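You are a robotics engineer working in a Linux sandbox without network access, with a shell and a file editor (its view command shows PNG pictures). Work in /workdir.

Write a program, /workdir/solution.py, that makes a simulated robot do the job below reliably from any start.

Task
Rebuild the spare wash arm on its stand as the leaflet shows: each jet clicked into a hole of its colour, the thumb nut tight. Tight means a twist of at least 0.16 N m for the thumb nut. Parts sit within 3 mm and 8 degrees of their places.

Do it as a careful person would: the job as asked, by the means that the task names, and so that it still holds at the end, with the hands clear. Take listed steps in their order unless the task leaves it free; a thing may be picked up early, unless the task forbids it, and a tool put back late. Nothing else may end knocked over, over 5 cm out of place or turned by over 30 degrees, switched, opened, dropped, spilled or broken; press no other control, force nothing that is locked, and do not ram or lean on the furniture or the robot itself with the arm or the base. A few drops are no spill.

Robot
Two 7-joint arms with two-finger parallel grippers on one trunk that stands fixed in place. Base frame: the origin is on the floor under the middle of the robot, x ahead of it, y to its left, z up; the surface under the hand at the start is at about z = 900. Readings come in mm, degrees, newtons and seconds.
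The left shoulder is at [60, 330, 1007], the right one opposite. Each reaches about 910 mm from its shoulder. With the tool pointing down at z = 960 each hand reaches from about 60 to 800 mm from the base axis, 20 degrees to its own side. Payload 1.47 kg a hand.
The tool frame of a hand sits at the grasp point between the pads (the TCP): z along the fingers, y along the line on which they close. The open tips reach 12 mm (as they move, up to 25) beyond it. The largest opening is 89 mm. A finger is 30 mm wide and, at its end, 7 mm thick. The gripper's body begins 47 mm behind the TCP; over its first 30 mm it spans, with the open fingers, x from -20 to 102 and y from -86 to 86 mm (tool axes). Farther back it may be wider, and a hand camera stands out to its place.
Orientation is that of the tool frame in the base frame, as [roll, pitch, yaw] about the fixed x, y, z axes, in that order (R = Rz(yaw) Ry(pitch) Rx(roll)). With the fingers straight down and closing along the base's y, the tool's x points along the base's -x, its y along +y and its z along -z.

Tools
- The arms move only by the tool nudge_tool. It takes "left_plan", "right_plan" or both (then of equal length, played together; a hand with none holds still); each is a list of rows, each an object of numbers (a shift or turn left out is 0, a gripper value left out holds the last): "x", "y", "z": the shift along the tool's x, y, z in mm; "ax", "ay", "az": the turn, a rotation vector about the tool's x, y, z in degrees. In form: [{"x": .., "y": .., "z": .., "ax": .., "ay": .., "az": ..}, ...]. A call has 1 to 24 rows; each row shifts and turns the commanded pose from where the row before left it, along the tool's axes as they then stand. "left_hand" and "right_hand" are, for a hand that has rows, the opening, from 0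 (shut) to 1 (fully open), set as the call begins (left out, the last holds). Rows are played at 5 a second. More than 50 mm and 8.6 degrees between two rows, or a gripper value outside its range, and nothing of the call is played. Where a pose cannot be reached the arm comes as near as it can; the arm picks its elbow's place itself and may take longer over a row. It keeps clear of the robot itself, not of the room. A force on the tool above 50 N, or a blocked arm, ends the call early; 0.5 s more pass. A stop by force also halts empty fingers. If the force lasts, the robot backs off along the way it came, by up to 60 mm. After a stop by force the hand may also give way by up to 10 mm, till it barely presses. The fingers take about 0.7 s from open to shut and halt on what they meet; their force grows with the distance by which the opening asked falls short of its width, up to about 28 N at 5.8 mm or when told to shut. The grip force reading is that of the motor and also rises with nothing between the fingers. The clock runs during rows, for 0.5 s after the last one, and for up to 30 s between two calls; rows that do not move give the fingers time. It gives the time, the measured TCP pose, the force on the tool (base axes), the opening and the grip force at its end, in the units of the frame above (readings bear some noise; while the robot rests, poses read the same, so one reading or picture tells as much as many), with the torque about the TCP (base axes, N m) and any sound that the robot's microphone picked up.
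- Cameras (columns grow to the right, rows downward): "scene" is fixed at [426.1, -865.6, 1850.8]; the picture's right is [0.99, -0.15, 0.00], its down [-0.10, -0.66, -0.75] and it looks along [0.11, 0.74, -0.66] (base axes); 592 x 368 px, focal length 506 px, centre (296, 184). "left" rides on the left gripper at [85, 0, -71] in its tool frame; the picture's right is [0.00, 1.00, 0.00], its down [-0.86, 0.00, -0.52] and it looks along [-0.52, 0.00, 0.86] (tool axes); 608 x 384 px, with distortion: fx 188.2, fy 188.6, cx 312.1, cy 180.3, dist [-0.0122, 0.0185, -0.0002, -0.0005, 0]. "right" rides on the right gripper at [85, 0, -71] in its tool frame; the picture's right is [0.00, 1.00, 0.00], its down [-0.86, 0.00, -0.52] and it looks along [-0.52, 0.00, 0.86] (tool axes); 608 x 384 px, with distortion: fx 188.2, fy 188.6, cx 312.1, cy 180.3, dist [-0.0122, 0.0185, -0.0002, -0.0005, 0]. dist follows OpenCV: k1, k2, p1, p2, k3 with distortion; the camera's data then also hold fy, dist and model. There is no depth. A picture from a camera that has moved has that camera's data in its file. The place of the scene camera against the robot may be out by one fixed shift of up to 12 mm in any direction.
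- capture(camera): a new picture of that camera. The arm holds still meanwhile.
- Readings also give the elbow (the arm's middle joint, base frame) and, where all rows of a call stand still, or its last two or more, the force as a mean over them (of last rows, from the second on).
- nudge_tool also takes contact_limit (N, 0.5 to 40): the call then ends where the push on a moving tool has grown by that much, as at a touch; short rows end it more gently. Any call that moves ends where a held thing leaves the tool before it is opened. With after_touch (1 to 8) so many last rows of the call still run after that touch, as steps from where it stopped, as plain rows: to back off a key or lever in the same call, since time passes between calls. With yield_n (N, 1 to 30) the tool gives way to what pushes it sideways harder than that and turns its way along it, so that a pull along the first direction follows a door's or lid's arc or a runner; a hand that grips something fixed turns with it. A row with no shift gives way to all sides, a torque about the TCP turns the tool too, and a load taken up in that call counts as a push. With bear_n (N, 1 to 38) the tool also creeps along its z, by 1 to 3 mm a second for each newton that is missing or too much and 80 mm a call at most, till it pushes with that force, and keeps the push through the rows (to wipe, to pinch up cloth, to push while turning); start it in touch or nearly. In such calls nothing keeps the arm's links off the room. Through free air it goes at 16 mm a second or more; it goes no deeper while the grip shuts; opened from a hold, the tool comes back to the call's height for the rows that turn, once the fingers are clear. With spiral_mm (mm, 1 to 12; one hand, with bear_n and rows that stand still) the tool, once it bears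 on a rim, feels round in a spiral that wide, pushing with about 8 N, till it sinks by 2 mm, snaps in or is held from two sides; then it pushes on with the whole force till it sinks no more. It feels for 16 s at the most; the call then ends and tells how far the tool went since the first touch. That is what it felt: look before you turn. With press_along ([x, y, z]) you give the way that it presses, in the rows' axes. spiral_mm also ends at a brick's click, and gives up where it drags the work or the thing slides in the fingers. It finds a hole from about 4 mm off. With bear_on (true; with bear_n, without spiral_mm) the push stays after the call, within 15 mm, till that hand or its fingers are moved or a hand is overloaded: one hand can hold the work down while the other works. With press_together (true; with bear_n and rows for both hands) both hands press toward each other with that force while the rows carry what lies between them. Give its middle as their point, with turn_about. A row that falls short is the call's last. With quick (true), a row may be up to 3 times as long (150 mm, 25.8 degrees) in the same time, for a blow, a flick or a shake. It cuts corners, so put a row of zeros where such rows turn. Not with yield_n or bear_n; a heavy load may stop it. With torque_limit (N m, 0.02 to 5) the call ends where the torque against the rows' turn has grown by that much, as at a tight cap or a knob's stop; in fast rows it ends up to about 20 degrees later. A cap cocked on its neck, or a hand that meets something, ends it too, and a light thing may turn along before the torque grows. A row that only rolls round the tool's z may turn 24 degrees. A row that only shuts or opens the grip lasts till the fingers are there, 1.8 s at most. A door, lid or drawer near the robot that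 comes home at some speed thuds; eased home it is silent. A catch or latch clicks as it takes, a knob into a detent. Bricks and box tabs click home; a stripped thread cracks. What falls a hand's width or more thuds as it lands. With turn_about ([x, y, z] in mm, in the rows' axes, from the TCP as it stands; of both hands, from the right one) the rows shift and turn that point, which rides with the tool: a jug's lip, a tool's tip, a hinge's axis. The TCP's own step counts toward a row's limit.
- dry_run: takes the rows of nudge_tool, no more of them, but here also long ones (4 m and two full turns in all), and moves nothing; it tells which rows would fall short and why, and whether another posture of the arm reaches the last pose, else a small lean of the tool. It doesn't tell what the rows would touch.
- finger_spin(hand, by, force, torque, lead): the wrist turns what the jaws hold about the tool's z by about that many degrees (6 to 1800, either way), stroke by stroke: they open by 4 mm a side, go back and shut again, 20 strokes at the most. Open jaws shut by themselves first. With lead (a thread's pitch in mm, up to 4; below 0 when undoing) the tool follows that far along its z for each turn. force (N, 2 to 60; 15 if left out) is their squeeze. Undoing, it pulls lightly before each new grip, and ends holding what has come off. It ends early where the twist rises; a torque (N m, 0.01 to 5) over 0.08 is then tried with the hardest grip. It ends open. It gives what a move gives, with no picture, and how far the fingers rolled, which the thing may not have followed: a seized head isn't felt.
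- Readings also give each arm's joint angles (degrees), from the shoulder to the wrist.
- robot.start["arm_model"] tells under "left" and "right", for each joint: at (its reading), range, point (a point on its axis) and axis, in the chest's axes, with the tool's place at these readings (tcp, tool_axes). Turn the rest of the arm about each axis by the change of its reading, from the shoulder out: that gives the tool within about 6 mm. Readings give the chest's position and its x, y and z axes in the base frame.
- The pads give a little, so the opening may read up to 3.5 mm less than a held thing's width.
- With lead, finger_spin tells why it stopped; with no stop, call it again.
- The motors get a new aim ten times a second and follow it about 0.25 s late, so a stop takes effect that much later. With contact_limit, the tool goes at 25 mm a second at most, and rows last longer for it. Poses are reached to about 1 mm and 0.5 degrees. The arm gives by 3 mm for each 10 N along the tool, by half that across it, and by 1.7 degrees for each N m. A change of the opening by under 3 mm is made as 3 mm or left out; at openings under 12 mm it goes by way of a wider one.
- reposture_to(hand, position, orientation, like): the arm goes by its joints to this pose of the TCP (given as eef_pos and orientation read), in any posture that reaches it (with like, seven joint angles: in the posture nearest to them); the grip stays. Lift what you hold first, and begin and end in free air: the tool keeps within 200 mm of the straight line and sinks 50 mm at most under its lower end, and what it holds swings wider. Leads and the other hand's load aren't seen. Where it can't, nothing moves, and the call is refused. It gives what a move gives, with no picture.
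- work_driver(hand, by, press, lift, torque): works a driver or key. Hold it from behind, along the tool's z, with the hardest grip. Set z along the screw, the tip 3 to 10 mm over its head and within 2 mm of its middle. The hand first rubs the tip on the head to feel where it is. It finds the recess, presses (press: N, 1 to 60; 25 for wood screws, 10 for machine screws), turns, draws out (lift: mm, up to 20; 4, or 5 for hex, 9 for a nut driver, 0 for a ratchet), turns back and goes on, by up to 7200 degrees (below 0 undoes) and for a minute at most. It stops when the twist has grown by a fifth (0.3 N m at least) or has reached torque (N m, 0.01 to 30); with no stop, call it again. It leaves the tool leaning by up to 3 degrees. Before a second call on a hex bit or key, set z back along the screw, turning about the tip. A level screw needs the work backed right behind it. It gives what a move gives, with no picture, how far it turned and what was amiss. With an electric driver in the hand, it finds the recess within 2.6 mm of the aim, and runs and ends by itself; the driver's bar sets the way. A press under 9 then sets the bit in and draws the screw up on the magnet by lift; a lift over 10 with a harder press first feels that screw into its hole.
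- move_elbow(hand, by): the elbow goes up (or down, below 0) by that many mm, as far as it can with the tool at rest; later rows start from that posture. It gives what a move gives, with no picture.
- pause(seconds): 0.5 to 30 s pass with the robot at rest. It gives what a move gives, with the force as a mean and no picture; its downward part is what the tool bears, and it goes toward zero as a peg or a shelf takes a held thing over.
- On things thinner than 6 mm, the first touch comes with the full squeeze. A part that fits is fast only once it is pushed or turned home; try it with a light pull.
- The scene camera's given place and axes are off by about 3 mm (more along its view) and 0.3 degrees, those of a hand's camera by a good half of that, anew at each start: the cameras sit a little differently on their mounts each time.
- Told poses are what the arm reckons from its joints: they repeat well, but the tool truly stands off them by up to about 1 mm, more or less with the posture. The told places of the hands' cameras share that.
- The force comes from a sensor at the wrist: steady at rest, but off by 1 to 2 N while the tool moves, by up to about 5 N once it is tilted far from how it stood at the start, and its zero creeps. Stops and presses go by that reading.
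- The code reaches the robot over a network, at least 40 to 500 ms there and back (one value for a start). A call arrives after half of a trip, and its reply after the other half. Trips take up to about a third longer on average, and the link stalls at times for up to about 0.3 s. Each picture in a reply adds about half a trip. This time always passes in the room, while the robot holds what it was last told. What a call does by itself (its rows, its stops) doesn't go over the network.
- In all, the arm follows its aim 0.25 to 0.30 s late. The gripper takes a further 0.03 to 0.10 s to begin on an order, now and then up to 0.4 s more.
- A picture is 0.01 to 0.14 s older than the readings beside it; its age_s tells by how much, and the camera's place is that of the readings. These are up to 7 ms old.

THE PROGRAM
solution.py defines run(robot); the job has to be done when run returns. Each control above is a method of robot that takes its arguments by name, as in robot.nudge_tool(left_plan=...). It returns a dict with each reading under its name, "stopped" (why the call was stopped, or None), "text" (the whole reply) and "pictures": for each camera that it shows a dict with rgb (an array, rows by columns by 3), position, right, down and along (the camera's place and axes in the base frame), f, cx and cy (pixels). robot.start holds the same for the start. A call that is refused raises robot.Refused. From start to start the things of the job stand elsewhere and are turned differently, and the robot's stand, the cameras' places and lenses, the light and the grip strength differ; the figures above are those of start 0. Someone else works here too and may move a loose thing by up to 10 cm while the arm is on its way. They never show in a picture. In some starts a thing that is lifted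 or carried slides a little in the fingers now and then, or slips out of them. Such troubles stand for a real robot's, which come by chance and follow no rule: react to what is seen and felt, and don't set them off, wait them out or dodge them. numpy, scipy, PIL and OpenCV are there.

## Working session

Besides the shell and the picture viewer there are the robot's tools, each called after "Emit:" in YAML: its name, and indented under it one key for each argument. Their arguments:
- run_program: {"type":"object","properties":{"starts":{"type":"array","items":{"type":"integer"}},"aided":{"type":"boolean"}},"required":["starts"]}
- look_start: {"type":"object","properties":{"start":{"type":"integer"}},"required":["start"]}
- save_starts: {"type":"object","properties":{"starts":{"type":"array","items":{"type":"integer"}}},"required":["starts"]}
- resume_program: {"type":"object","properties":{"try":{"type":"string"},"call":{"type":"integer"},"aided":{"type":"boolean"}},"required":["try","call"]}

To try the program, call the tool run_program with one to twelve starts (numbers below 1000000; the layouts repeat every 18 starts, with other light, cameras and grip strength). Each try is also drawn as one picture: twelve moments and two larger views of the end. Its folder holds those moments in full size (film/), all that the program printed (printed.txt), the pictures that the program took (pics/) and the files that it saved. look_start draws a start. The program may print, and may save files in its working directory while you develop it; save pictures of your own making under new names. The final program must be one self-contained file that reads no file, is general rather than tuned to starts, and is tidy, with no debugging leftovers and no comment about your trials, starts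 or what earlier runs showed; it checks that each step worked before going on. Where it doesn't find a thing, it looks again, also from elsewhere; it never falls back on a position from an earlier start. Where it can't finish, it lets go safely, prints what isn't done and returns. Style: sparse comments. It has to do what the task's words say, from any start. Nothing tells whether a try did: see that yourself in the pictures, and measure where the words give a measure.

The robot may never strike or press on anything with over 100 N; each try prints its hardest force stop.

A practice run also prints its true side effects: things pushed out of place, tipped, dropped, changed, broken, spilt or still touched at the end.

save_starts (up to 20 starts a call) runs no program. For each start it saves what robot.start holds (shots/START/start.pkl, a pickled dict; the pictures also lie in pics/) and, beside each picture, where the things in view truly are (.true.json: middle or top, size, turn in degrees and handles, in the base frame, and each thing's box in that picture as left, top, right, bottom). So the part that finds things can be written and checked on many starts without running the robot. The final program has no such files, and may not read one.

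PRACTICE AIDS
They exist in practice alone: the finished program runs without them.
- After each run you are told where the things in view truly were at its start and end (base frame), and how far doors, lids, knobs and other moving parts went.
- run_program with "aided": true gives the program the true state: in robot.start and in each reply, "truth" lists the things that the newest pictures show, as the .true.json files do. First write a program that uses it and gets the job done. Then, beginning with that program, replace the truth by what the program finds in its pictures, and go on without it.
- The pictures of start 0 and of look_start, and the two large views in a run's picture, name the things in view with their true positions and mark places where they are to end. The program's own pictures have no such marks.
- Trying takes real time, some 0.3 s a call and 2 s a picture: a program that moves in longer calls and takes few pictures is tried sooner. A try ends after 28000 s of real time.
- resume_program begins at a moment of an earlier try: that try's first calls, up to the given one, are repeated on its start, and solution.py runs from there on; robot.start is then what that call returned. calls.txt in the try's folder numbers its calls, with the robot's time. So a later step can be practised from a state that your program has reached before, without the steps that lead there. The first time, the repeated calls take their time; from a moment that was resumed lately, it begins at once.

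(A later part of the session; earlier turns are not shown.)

Emit:
run_program:
  starts: [0]
  aided: true

```text
start 0: the program ran to its end; ended at 38 s after 36 calls; force stops 0; side effects: none; picture: runs/002_start0/film.png
truly, at the start (base frame, mm): spindle stand middle [640.0, 106.0, 959.0], turned -87.0 degrees; bearing ring middle [589.0, 250.0, 906.0], turned 27.0 degrees; spare wash arm middle [495.0, 82.0, 913.0], turned -87.0 degrees; hub bush middle [675.0, 350.0, 920.0], turned -90.0 degrees; rinse rose middle [675.0, 428.0, 911.0], turned -90.0 degrees; thumb nut middle [585.0, 430.0, 913.0], turned -90.0 degrees; spray jet middle [607.0, -246.0, 920.0], turned -91.0 degrees; spray jet middle [585.0, -89.0, 909.0], turned -143.0 degrees; spray jet middle [593.0, -124.0, 909.0], turned 97.0 degrees; spray jet middle [652.0, -247.0, 920.0], turned -91.0 degrees; spray jet middle [699.0, -192.0, 920.0], turned -91.0 degrees; spray jet middle [562.0, -245.0, 920.0], turned -91.0 degrees; spray jet middle [697.0, -248.0, 920.0], turned -91.0 degrees; spray jet middle [642.0, -136.0, 909.0], turned -28.0 degrees; jet tray middle [631.0, -218.0, 910.0], turned -91.0 degrees
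truly, at the end (base frame, mm): spindle stand middle [640.0, 106.0, 959.0], turned -87.0 degrees; bearing ring middle [589.0, 250.0, 906.0], turned 27.0 degrees; spare wash arm middle [495.0, 82.0, 913.0], turned -87.0 degrees; hub bush middle [675.0, 350.0, 920.0], turned -90.0 degrees; rinse rose middle [675.0, 428.0, 911.0], turned -90.0 degrees; thumb nut middle [585.0, 430.0, 913.0], turned -90.0 degrees; spray jet middle [607.0, -246.0, 920.0], turned -91.0 degrees; spray jet middle [585.0, -89.0, 909.0], turned -143.0 degrees; spray jet middle [593.0, -124.0, 909.0], turned 97.0 degrees; spray jet middle [652.0, -247.0, 920.0], turned -91.0 degrees; spray jet middle [699.0, -192.0, 920.0], turned -91.0 degrees; spray jet middle [562.0, -245.0, 920.0], turned -91.0 degrees; spray jet middle [697.0, -248.0, 920.0], turned -91.0 degrees; spray jet middle [642.0, -136.0, 909.0], turned -28.0 degrees; jet tray middle [631.0, -218.0, 910.0], turned -91.0 degrees; hub parts tray middle [630.0, 390.0, 911.0], turned -90.0 degrees
.9 -1.3  0.2] 0.3 F [-0.1, -0.8, 0.1] op 88.8 None t 34.0
right go [ 600 -220  975] err [ 0.   0.2 -0.3] 0.3 F [-0.2, -0.3, -0.1] op 88.8 None t 35.7
right go [ 600 -220 1075] err [ 0.4 -1.  -0.8] 0.4 F [-0.1, -0.6, -0.2] op 0.0 None t 38.1
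[{'name': 'spindle stand', 'centre': [640.0, 106.0, 959.0], 'size': [138.0, 139.0, 119.0], 'yaw': -87.0, 'tilt': 0, 'foot_top_z': [900.0, 1019.0]}, {'name': 'bearing ring', 'centre': [589.0, 250.0, 906.0], 'size': [38.0, 38.0, 12.0], 'yaw': 27.0, 'tilt': 0, 'foot_top_z': [900.0, 912.0]}, {'name': 'spare wash arm', 'centre': [495.0, 82.0, 913.0], 'size': [390.0, 52.0, 26.0], 'yaw': -87.0, 'tilt': 0, 'foot_top_z': [900.0, 926.0]}, {'name': 'hub bush', 'centre': [675.0, 350.0, 920.0], 'size': [38.0, 38.0, 32.0], 'yaw': -90.0, 'tilt': 0, 'foot_top_z': [904.0, 936.0]}, {'name': 'rinse rose', 'centre': [675.0, 428.0, 911.0], 'size': [54.0, 54.0, 14.0], 'yaw': -90.0, 'tilt': 0, 'foot_top_z': [904.0, 918.0]}, {'name': 'thumb nut', 'centre': [585.0, 430.0, 913.0], 'size': [34.0, 34.0, 18.0], 'yaw': -90.0, 'tilt': 0, 'foot_top_z': [904.0, 922.0]}, {'name': 'spray jet', 'centre': [607.0, -246.0, 920.0], 'size': [18.0, 18.0, 25.0], 'yaw': -91.0, 'tilt': 0, 'foot_top_z': [908.0, 933.0]}, {'name': 'spray jet', 'centre': [585.0, -89.0, 909.0], 'size': [18.0, 18.0, 25.0], 'yaw': -143.0, 'tilt': 90, 'foot_top_z': [900.0, 918.0]}, {'name': 'spray jet', 'centre': [593.0, -124.0, 909.0], 'size': [18.0, 18.0, 25.0], 'yaw': 97.0, 'tilt': 90, 'foot_top_z': [898.0, 920.0]}, {'name': 'spray jet', 'centre': [652.0, -247.0, 920.0], 'size': [18.0, 18.0, 25.0], 'yaw': -91.0, 'tilt': 0, 'foot_top_z': [908.0, 933.0]}, {'name': 'spray jet', 'centre': [699.0, -192.0, 920.0], 'size': [18.0, 18.0, 25.0], 'yaw': -91.0, 'tilt': 0, 'foot_top_z': [908.0, 933.0]}, {'name': 'spray jet', 'centre': [562.0, -245.0, 920.0], 'size': [18.0, 18.0, 25.0], 'yaw': -91.0, 'tilt': 0, 'foot_top_z': [908.0, 933.0]}, {'name': 'spray jet', 'centre': [697.0, -248.0, 920.0], 'size': [18.0, 18.0, 25.0], 'yaw': -91.0, 'tilt': 0, 'foot_top_z':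 [908.0, 933.0]}, {'name': 'spray jet', 'centre': [642.0, -136.0, 909.0], 'size': [18.0, 18.0, 25.0], 'yaw': -28.0, 'tilt': 90, 'foot_top_z': [900.0, 918.0]}, {'name': 'jet tray', 'centre': [631.0, -218.0, 910.0], 'size': [140.0, 190.0, 20.0], 'yaw': -91.0, 'tilt': 0, 'foot_top_z': [900.0, 920.0]}, {'name': 'hub parts tray', 'centre': [630.0, 390.0, 911.0], 'size': [170.0, 190.0, 22.0], 'yaw': -90.0, 'tilt': 0, 'foot_top_z': [900.0, 922.0]}]
```

```bash
cd /workdir; ls runs/002_start0 runs/002_start0/*/; cut -c1-400 runs/002_start0/printed.txt; head -c 1500 runs/002_start0/calls.txt
```

```text
runs/002_start0:
arm0.pkl
arm0.png
arm1.pkl
arm1.png
calls.txt
film
film.png
hub0.pkl
hub0.png
hub1.pkl
hub1.png
jets0.pkl
jets0.png
jets1.pkl
jets1.png
jets2.pkl
jets2.png
leaf0.pkl
leaf0.png
leaf1.pkl
leaf1.png
leaf2.pkl
leaf2.png
leaf3.pkl
leaf3.png
leaf4.pkl
leaf4.png
pics
printed.txt
ring0.pkl
ring0.png
shut.pkl
shut.png
solution.py
stand0.pkl
stand0.png
stand1.pkl
stand1.png

runs/002_start0/film/:
00_0s.png
01_5s.png
02_5s.png
03_12s.png
04_17s.png
05_17s.png
06_22s.png
07_22s.png
08_28s.png
09_34s.png
10_34s.png
11_38s.png

runs/002_start0/pics/:
000_left.json
000_left.png
000_right.json
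000_right.png
000_scene.json
000_scene.png
002_left.json
002_left.png
004_left.json
004_left.png
007_left.json
007_left.png
009_left.json
009_left.png
011_left.json
011_left.png
015_left.json
015_left.png
019_left.json
019_left.png
021_left.json
021_left.png
023_left.json
023_left.png
026_left.json
026_left.png
028_left.json
028_left.png
030_left.json
030_left.png
035_right.json
035_right.png
038_right.json
038_right.png
040_right.json
040_right.png
042_right.json
042_right.png
<class 'list'> ['Refused', 'start']
left go [ 560  200 1150] err [-0.2 -0.3 -0.9] 0.4 F [-0.1, -0.1, -0.6] op 88.8 None t 1.7
t: 1.7
left_eef_pos: [559.8, 199.7, 1149.1]
left_orientation: [179.8, 29.6, 179.9]
left_contact_force: [-0.1, -0.1, -0.6]
left_ft_torque: [0.01, -0.03, 0.0]
left_opening: 88.8
left_grasp_force: 0.0
left_joint angles: [51.0, -15.6, -28.5, 111.7, -21.9, 55.7, -150.2]
left_elbow: [58.0, 373.0, 1302.1]
right_eef_pos: [341.9, -190.8, 1200.2]
right_orientation: [-180.0, 0.0, -179.9]
right_contact_force: [0.2, -0.1, -0.1]
right_ft_torque: [0.02, 0.04, 0.0]
right_opening: 88.8
right_grasp_force: 0.1
right_joint angles: [66.7, -29.5, -25.1, 101.8, -12.5, 105.0, -138.8]
right_elbow: [39.9, -434.1, 1284.9]
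left joints allow a turn about the tool's z of: [30.0, -330.0]
chest position: [-0.2, 0.1, 1006.8]
chest axes: [[1.0, 0.0, 0.0], [0.0, 1.0, -0.0001], [0.0, 0.0001, 1.0]]
dict_keys(['stopped', 'text', 't', 'left_eef_pos', 'left_orientation', 'left_contact_force', 'left_ft_torque', 'left_opening', 'left_grasp_force', 'left_joint angles', 'left_elbow', 'right_eef_pos', 'right_orientation', 'right_contact_force', 'right_ft_torque', 'right_opening', 'right_grasp_force', 'right_joint angles', 'right_elbow', "left joints allow a turn about the tool's z of", 'chest positi
left go [ 740  300 1170] err [1.2 0.  0.9] 0.3 F [0.1, 0.2, -0.4] op 88.8 None t 3.6
left go [ 740  150 1170] err [-1.1  1.5  1.5] 0.3 F [-0.2, 0.3, -0.1] op 88.8 None t 5.1
left go [ 700  300 1070] err [ 1.8 -2.1 -0.9] 0.1 F [-0.1, 0.0, 0.3] op 88.8 None t 7.5
left go [ 700  150 1070] err [-1.2  2.5  0. ] 0.5 F [0.1, 0.1, 0.1] op 88.8 None t 9.7
taken
left go [ 560  200 1150] err [-0.4 -2.5  0.6] 0.1 F [0.1, -0.1, -0.2] op 88.8 None t 11.5
left go [ 640  106 1060] err [-0.7  1.   1.3] 0.3 F [0.0, 0.0, -0.1] op 88.8 None t 13.7
left go [ 560  106 1060] err [ 0.8 -0.8 -2.3] 0.5 F [-0.1, -0.1, 0.1] op 88.8 None t 15.5
left go [560 106 990] err [ 0.4 -0.4  0.6] 0.4 F [0.1, 0.0, 0.0] op 88.8 None t 16.6
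left go [530  82 980] err [-0.7  0.9 -0.8] 0.3 F [0.0, 0.1, 0.0] op 88.8 None t 18.6
left go [530 200 970] err [ 0.3 -0.2  1.2] 0.2 F [-0.3, -0.2, -0.1] op 88.8 None t 19.9
left go [610 250 960] err [-0.5 -0.5  1.1] 0.5 F [0.0, 0.0, -0.1] op 88.8 None t 21.9
left go [640 390 985] err [-0.7 -0.2 -0.8] 0.1 F [0.0, 0.1, -0.2] op 88.8 None t 24.1
left go [610 390 975] err [ 1.   0.6 -0.5] 0.4 F [0.0, 0.1, 0.1] op 88.8 None t 26.4
left go [ 450  300 1150] err [-1.   0.  -0.5] 0.7 F [0.1, 0.0, -0.3] op 88.8 None t 28.2
right go [ 620 -120 1000] err [-0.1 -0.3  1.7] 0.1 F [0.0, -0.4, -0.1] op 88.8 None t 31.1
right go [ 620 -120  960] err [ 0.9  0.7 -0.8] 0.1 F [-0.1, -0.2, 0.1] op 88.8 None t 32.6
right go [ 660 -220  975] err [-0.9 -1.3  0.2] 0.3 F [-0.1, -0.8, 0.1] op 88.8 None t 34.0
right go [ 600 -220  975] err [ 0.   0.2 -0.3] 0.3 F [-0.2, -0.3, -0.1] op 88.8 None t 35.7
right go [ 600 -220 1075] err [ 0.4 -1.  -0.8] 0.4 F [-0.1, -0.6, -0.2] op 0.0 None t 38.1
[{'name': 'spindle stand', 'centre': [640.0, 106.0, 959.0], 'size': [138.0, 139.0, 119.0], 'yaw': -87.0, 'tilt': 0, 'foot_top_z': [900.0, 1019.0]}, {'name': 'bearing ring', 'centre': [589.0, 250.0, 906.0], 'size': [38.0, 38.0, 12.0], 'yaw': 27.0, 'tilt': 0, 'foot_top_z': [900.0, 912.0]}, {'name': 'spare wash arm', 'centre': [495.0, 82.0, 913.0], 'size': [390.0, 52.0, 26.0], 'yaw': -87.0, 'tilt': 0
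1 1.7 s nudge_tool
2 1.7 s capture
3 3.6 s nudge_tool
4 3.7 s capture
5 5.1 s nudge_tool
6 5.1 s capture
7 7.5 s nudge_tool
8 7.5 s capture
9 9.7 s nudge_tool
10 9.7 s capture
11 11.5 s nudge_tool
12 13.7 s nudge_tool
13 13.7 s capture
14 15.5 s nudge_tool
15 16.6 s nudge_tool
16 16.7 s capture
17 18.6 s nudge_tool
18 18.7 s capture
19 19.9 s nudge_tool
20 19.9 s capture
21 21.9 s nudge_tool
22 21.9 s capture
23 24.1 s nudge_tool
24 24.1 s capture
25 26.4 s nudge_tool
26 26.4 s capture
27 28.2 s nudge_tool
28 31.1 s nudge_tool
29 32.6 s nudge_tool
30 32.7 s capture
31 34.0 s nudge_tool
32 34.1 s capture
33 35.7 s nudge_tool
34 35.7 s capture
35 38.1 s nudge_tool
36 38.1 s capture
```

View /workdir/runs/002_start0/film.png

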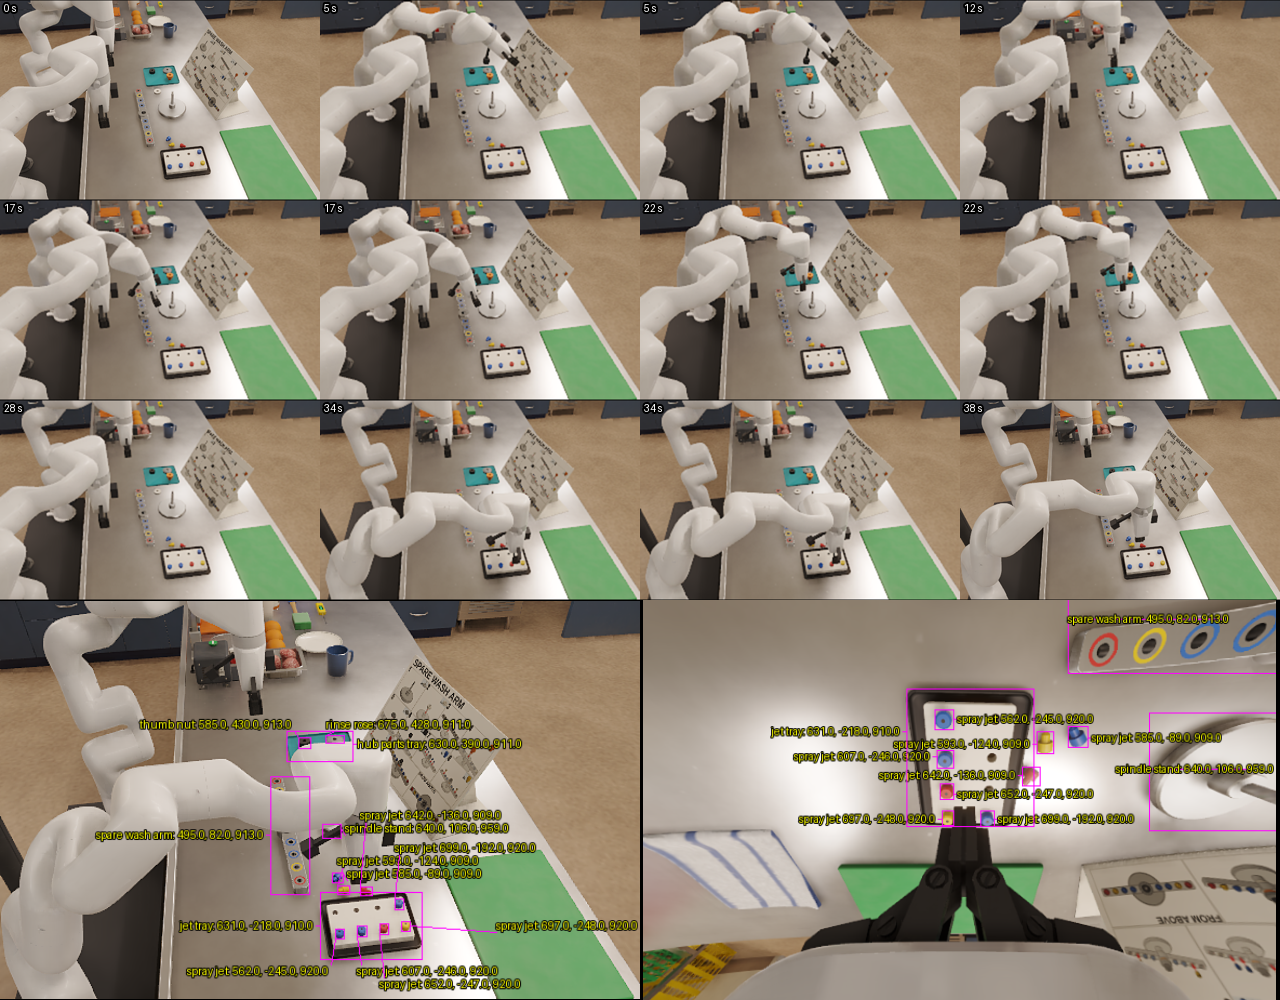

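```bash
cd /workdir; cat > mont.py <<'E'
import sys,cv2,numpy as np
# usage: mont.py out scale cols rot crop(x0,y0,x1,y1|-) files...
out,sc,cols,rot,crop=sys.argv[1],float(sys.argv[2]),int(sys.argv[3]),int(sys.argv[4]),sys.argv[5]
I=[]
for f in sys.argv[6:]:
    a=cv2.imread(f)
    if crop!='-':
        x0,y0,x1,y1=map(int,crop.split(',')); a=a[y0:y1,x0:x1]
    if rot: a=a[::-1,::-1]
    a=cv2.resize(np.ascontiguousarray(a),None,fx=sc,fy=sc,interpolation=cv2.INTER_CUBIC)
    cv2.putText(a,f.split('/')[-1][:-4],(4,14),0,.5,(0,255,0),1)
    I.append(a)
h=max(a.shape[0] for a in I);w=max(a.shape[1] for a in I)
W=np.zeros((h*((len(I)+cols-1)//cols),w*cols,3),np.uint8)
for i,a in enumerate(I): W[h*(i//cols):h*(i//cols)+a.shape[0],w*(i%cols):w*(i%cols)+a.shape[1]]=a
cv2.imwrite(out,W)
E
R=runs/002_start0; python3 mont.py v/a.png 1.6 2 1 - $R/leaf{1,2,3,4}.png;  python3 mont.py v/b.png 1.6 2 1 - $R/{stand0,stand1,arm0,arm1}.png; python3 mont.py v/c.png 2.2 2 1 120,30,520,330 $R/{hub0,hub1,jets0,jets2}.png
```

```text
(no output)
```

View /workdir/v/a.png

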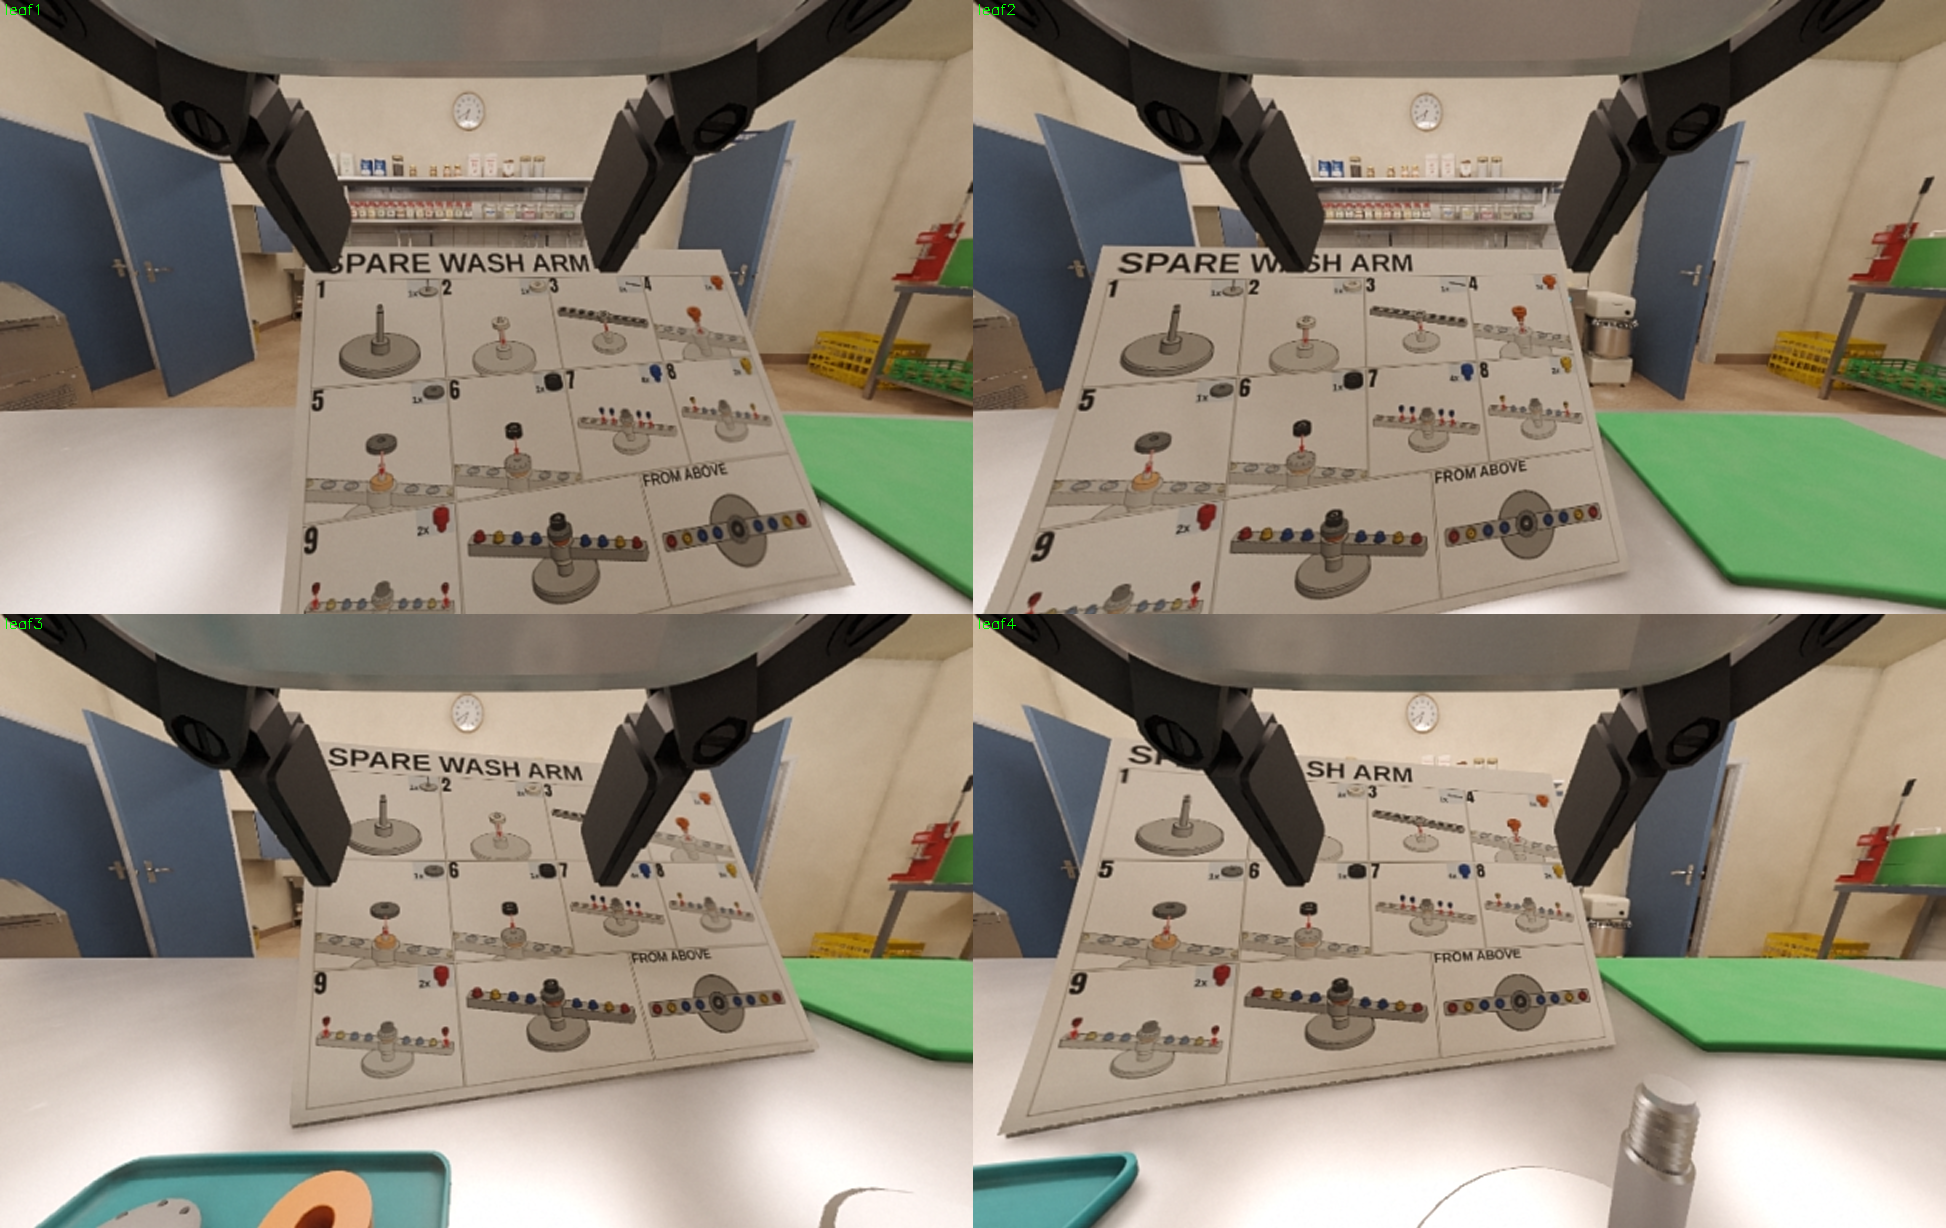

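View /workdir/v/b.png

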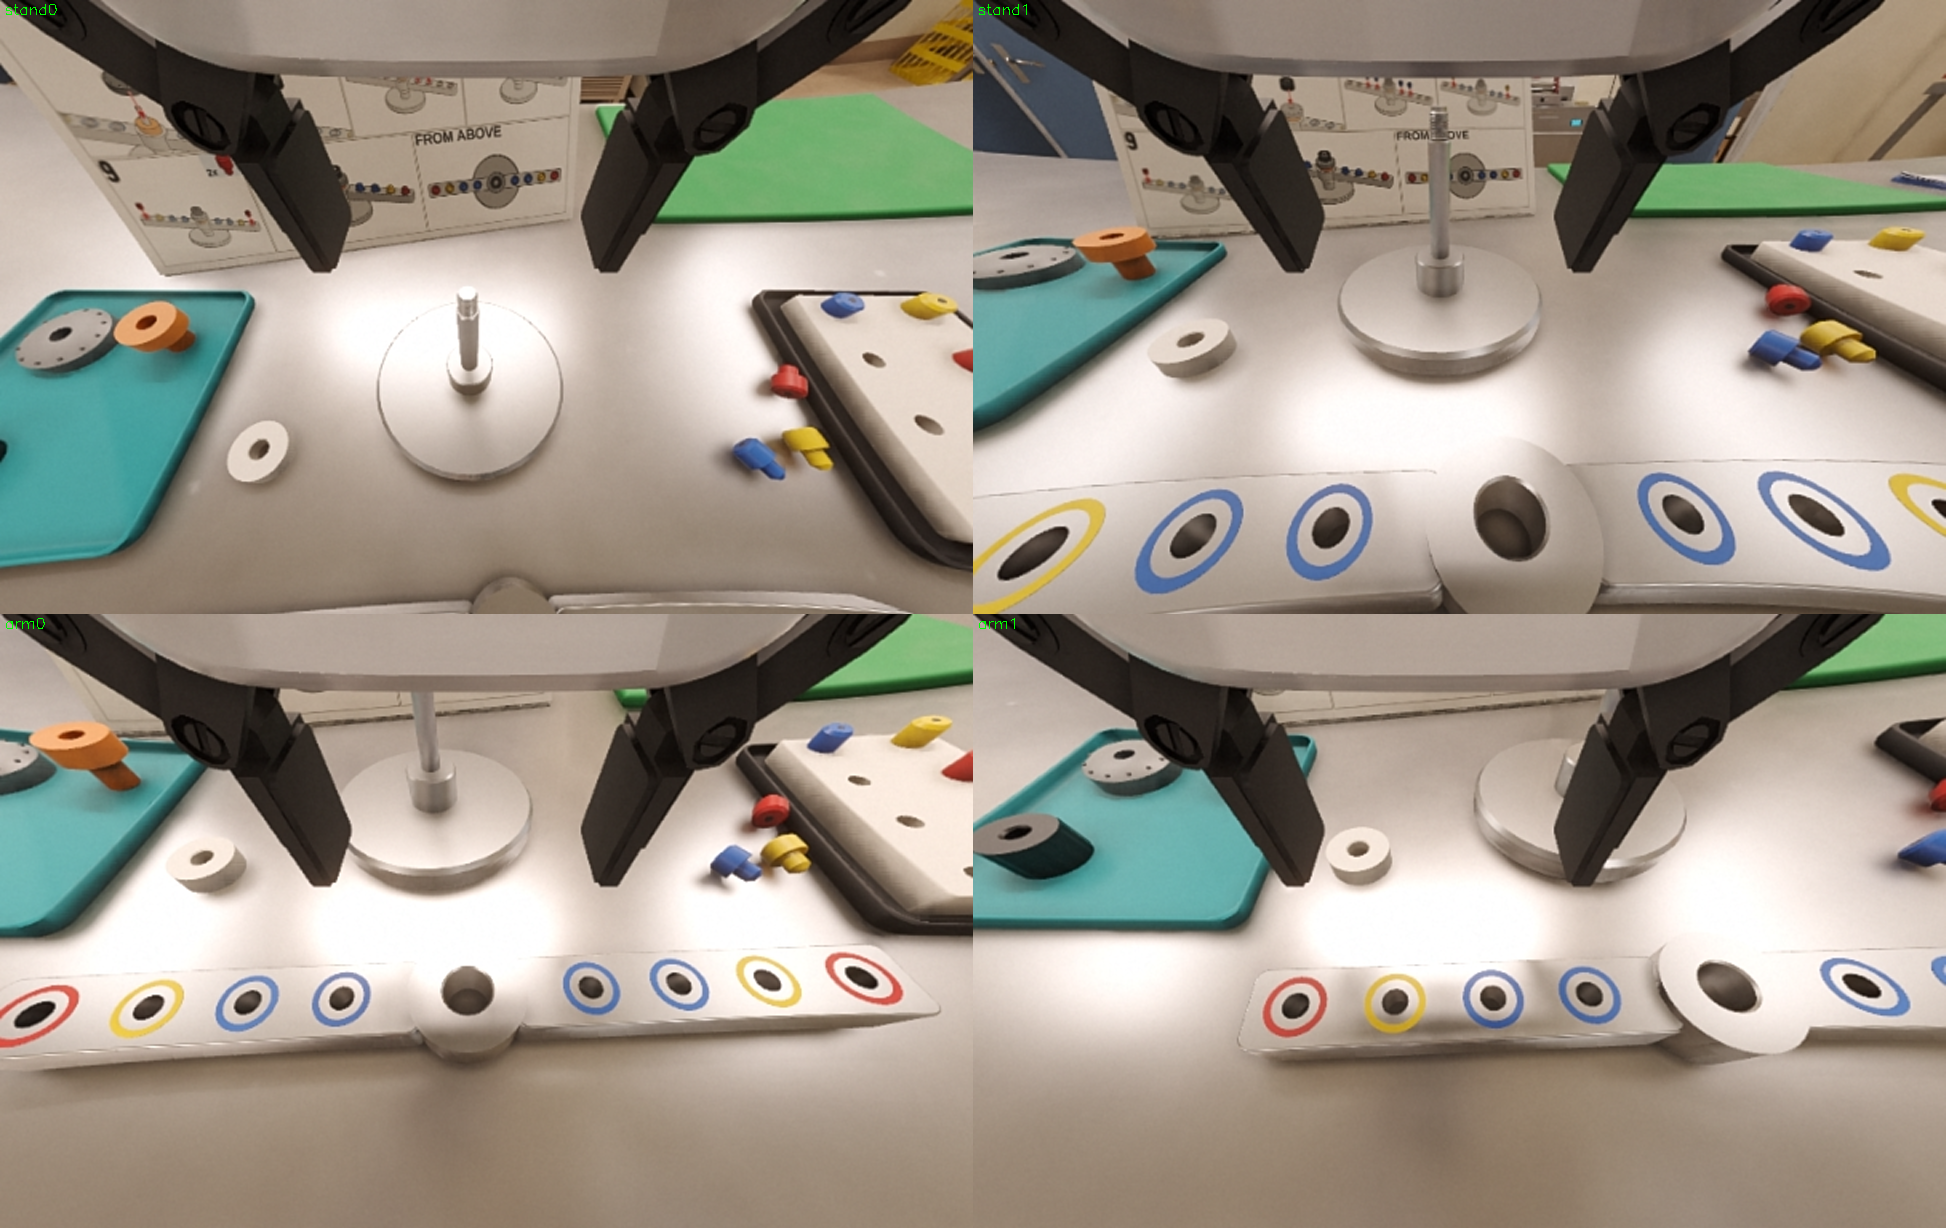

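View /workdir/v/c.png

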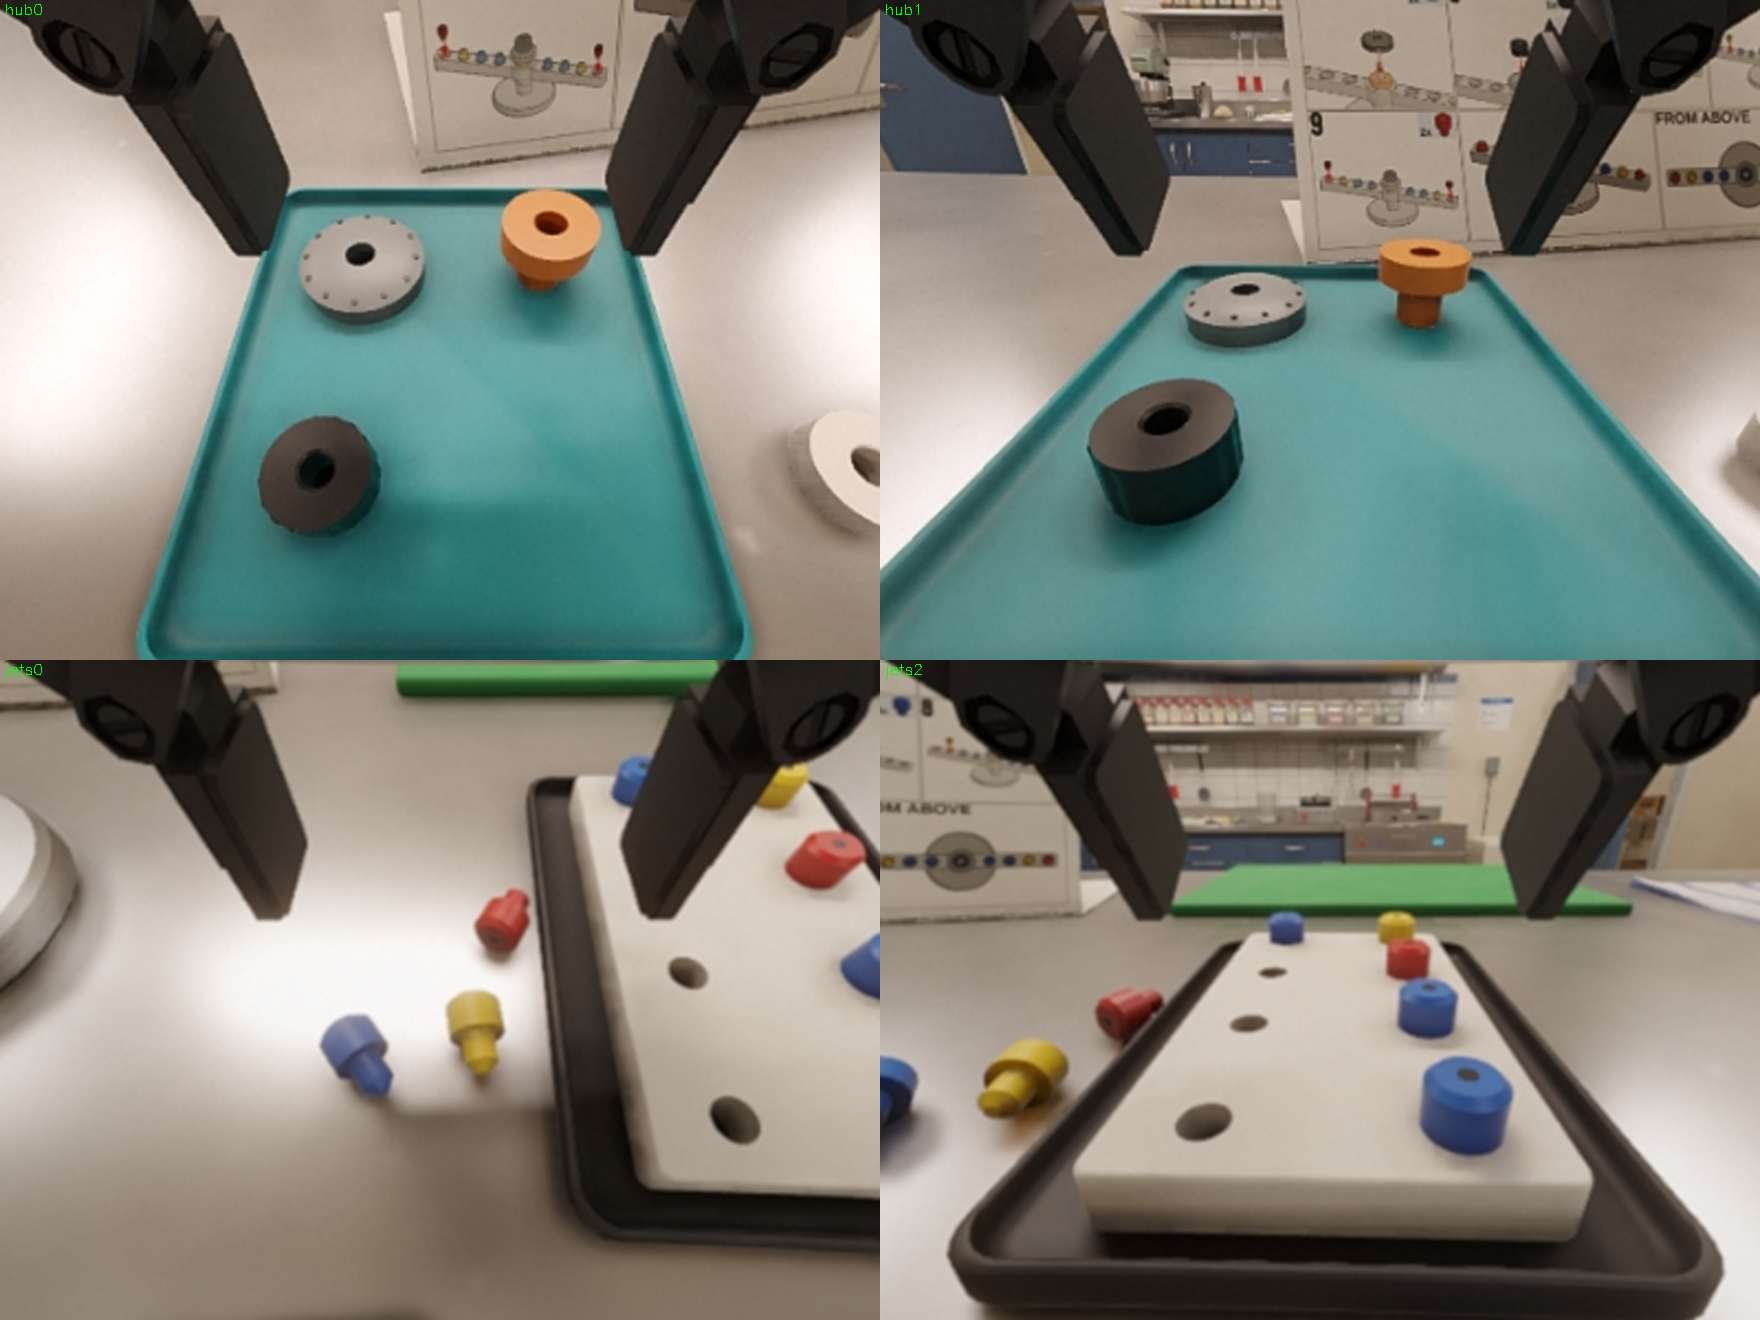

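```bash
cd /workdir/dev; cat > cam.py <<'E'
import numpy as np, cv2, pickle
class View:
    def __init__(s, pic):
        s.rgb = pic['rgb']; s.p = np.array(pic['position'], float)
        u, _, vt = np.linalg.svd(np.array([pic['right'], pic['down'], pic['along']], float).T)
        s.R = u @ vt
        s.f = np.array([pic['f'], pic.get('fy', pic['f'])]); s.c = np.array([pic['cx'], pic['cy']])
        s.dist = np.array(pic.get('dist', np.zeros(5)), float)
    def project(s, P):
        q = (np.asarray(P, float) - s.p) @ s.R
        z = np.maximum(q[..., 2], 1e-3); x, y = q[..., 0] / z, q[..., 1] / z
        k1, k2, p1, p2, k3 = s.dist; r = np.minimum(x * x + y * y, 9)
        g = 1 + r * (k1 + r * (k2 + r * k3))
        return np.stack([x * g + 2 * p1 * x * y + p2 * (r + 2 * x * x), y * g + p1 * (r + 2 * y * y) + 2 * p2 * x * y], -1) * s.f + s.c
    def ray(s, uv):
        uv = np.asarray(uv, float)
        K = np.array([[s.f[0], 0, s.c[0]], [0, s.f[1], s.c[1]], [0, 0, 1]])
        n = cv2.undistortPoints(uv.reshape(-1, 1, 2), K, s.dist).reshape(uv.shape)
        return np.concatenate([n, np.ones(n.shape[:-1] + (1,))], -1) @ s.R.T
    def ground(s, uv, z):
        d = s.ray(uv); return s.p + d * ((z - s.p[2]) / d[..., 2:3])
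    def plane(s, o, a, b, na, nb, res):
        i, j = np.meshgrid(np.arange(-na, na + 1e-6, res), np.arange(-nb, nb + 1e-6, res))
        uv = s.project(np.array(o) + i[..., None] * np.array(a) + j[..., None] * np.array(b)).astype(np.float32)
        return cv2.remap(s.rgb, uv[..., 0], uv[..., 1], cv2.INTER_CUBIC)
def load(f): return View(pickle.load(open(f, 'rb'))['pic'])
def grid(img, na, nb, res, step=5):
    img = np.ascontiguousarray(img[..., ::-1]); o = img.copy()
    for k in np.arange(-(na // step) * step, na + .1, step):
        x = int(round((k + na) / res)); cv2.line(o, (x, 0), (x, img.shape[0]), (0, 255, 0) if k % 10 == 0 else (255, 0, 255), 1)
    for k in np.arange(-(nb // step) * step, nb + .1, step):
        y = int(round((k + nb) / res)); cv2.line(o, (0, y), (img.shape[1], y), (0, 255, 0) if k % 10 == 0 else (255, 0, 255), 1)
    img = cv2.addWeighted(img, .75, o, .25, 0)
    for k in np.arange(-(na // 10) * 10, na + .1, 10): cv2.putText(img, str(int(k)), (int((k + na) / res), 10), 0, .35, (0, 0, 255))
    for k in np.arange(-(nb // 10) * 10, nb + .1, 10): cv2.putText(img, str(int(k)), (0, int((k + nb) / res)), 0, .35, (0, 0, 255))
    return img
def tile(rows):
    R = []
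    for r in rows:
        h = max(a.shape[0] for a in r); R.append(np.hstack([np.pad(a, ((0, h - a.shape[0]), (0, 4), (0, 0))) for a in r]))
    w = max(a.shape[1] for a in R)
    return np.vstack([np.pad(a, ((0, 4), (0, w - a.shape[1]), (0, 0))) for a in R])
E
python3 -c "
from cam import *
R='../runs/002_start0/'
def g(n,o,a,b,na,nb,res): return grid(load(R+n+'.pkl').plane(o,a,b,na,nb,res),na,nb,res)
a=np.radians(-87);u=np.array([np.cos(a),np.sin(a),0]);w=np.array([-u[1],u[0],0])
X,Y,Z=np.eye(3)
cv2.imwrite('../v/a.png',tile([[g('arm0',[495,82,922],u,-w,200,30,.25)],[g('arm1',[495,82,922],u,-w,200,30,.25)],
 [g('stand1',[640,106,960],-Y,-Z,75,65,.2),g('leaf4',[640,106,1000],-Y,-Z,20,30,.1),g('hub1',[675,350,920],-Y,-Z,25,25,.12)]]))
cv2.imwrite('../v/b.png',tile([[g('ring0',[589,250,912],-Y,-X,25,25,.12),g('hub0',[675,350,936],-Y,-X,25,25,.12),g('hub0',[675,428,918],-Y,-X,30,30,.14),g('hub0',[585,430,922],-Y,-X,25,25,.12)],
[g('arm0',[495,82,926],-Y,-X,30,30,.14),g('jets0',[593,-124,909],-Y,-X,20,20,.1),g('jets2',[562,-245,926],-Y,-Z,20,20,.1),g('jets1',[630,-218,920],-Y,-X,80,100,.4)]]))
"
```

```text
(no output)
```

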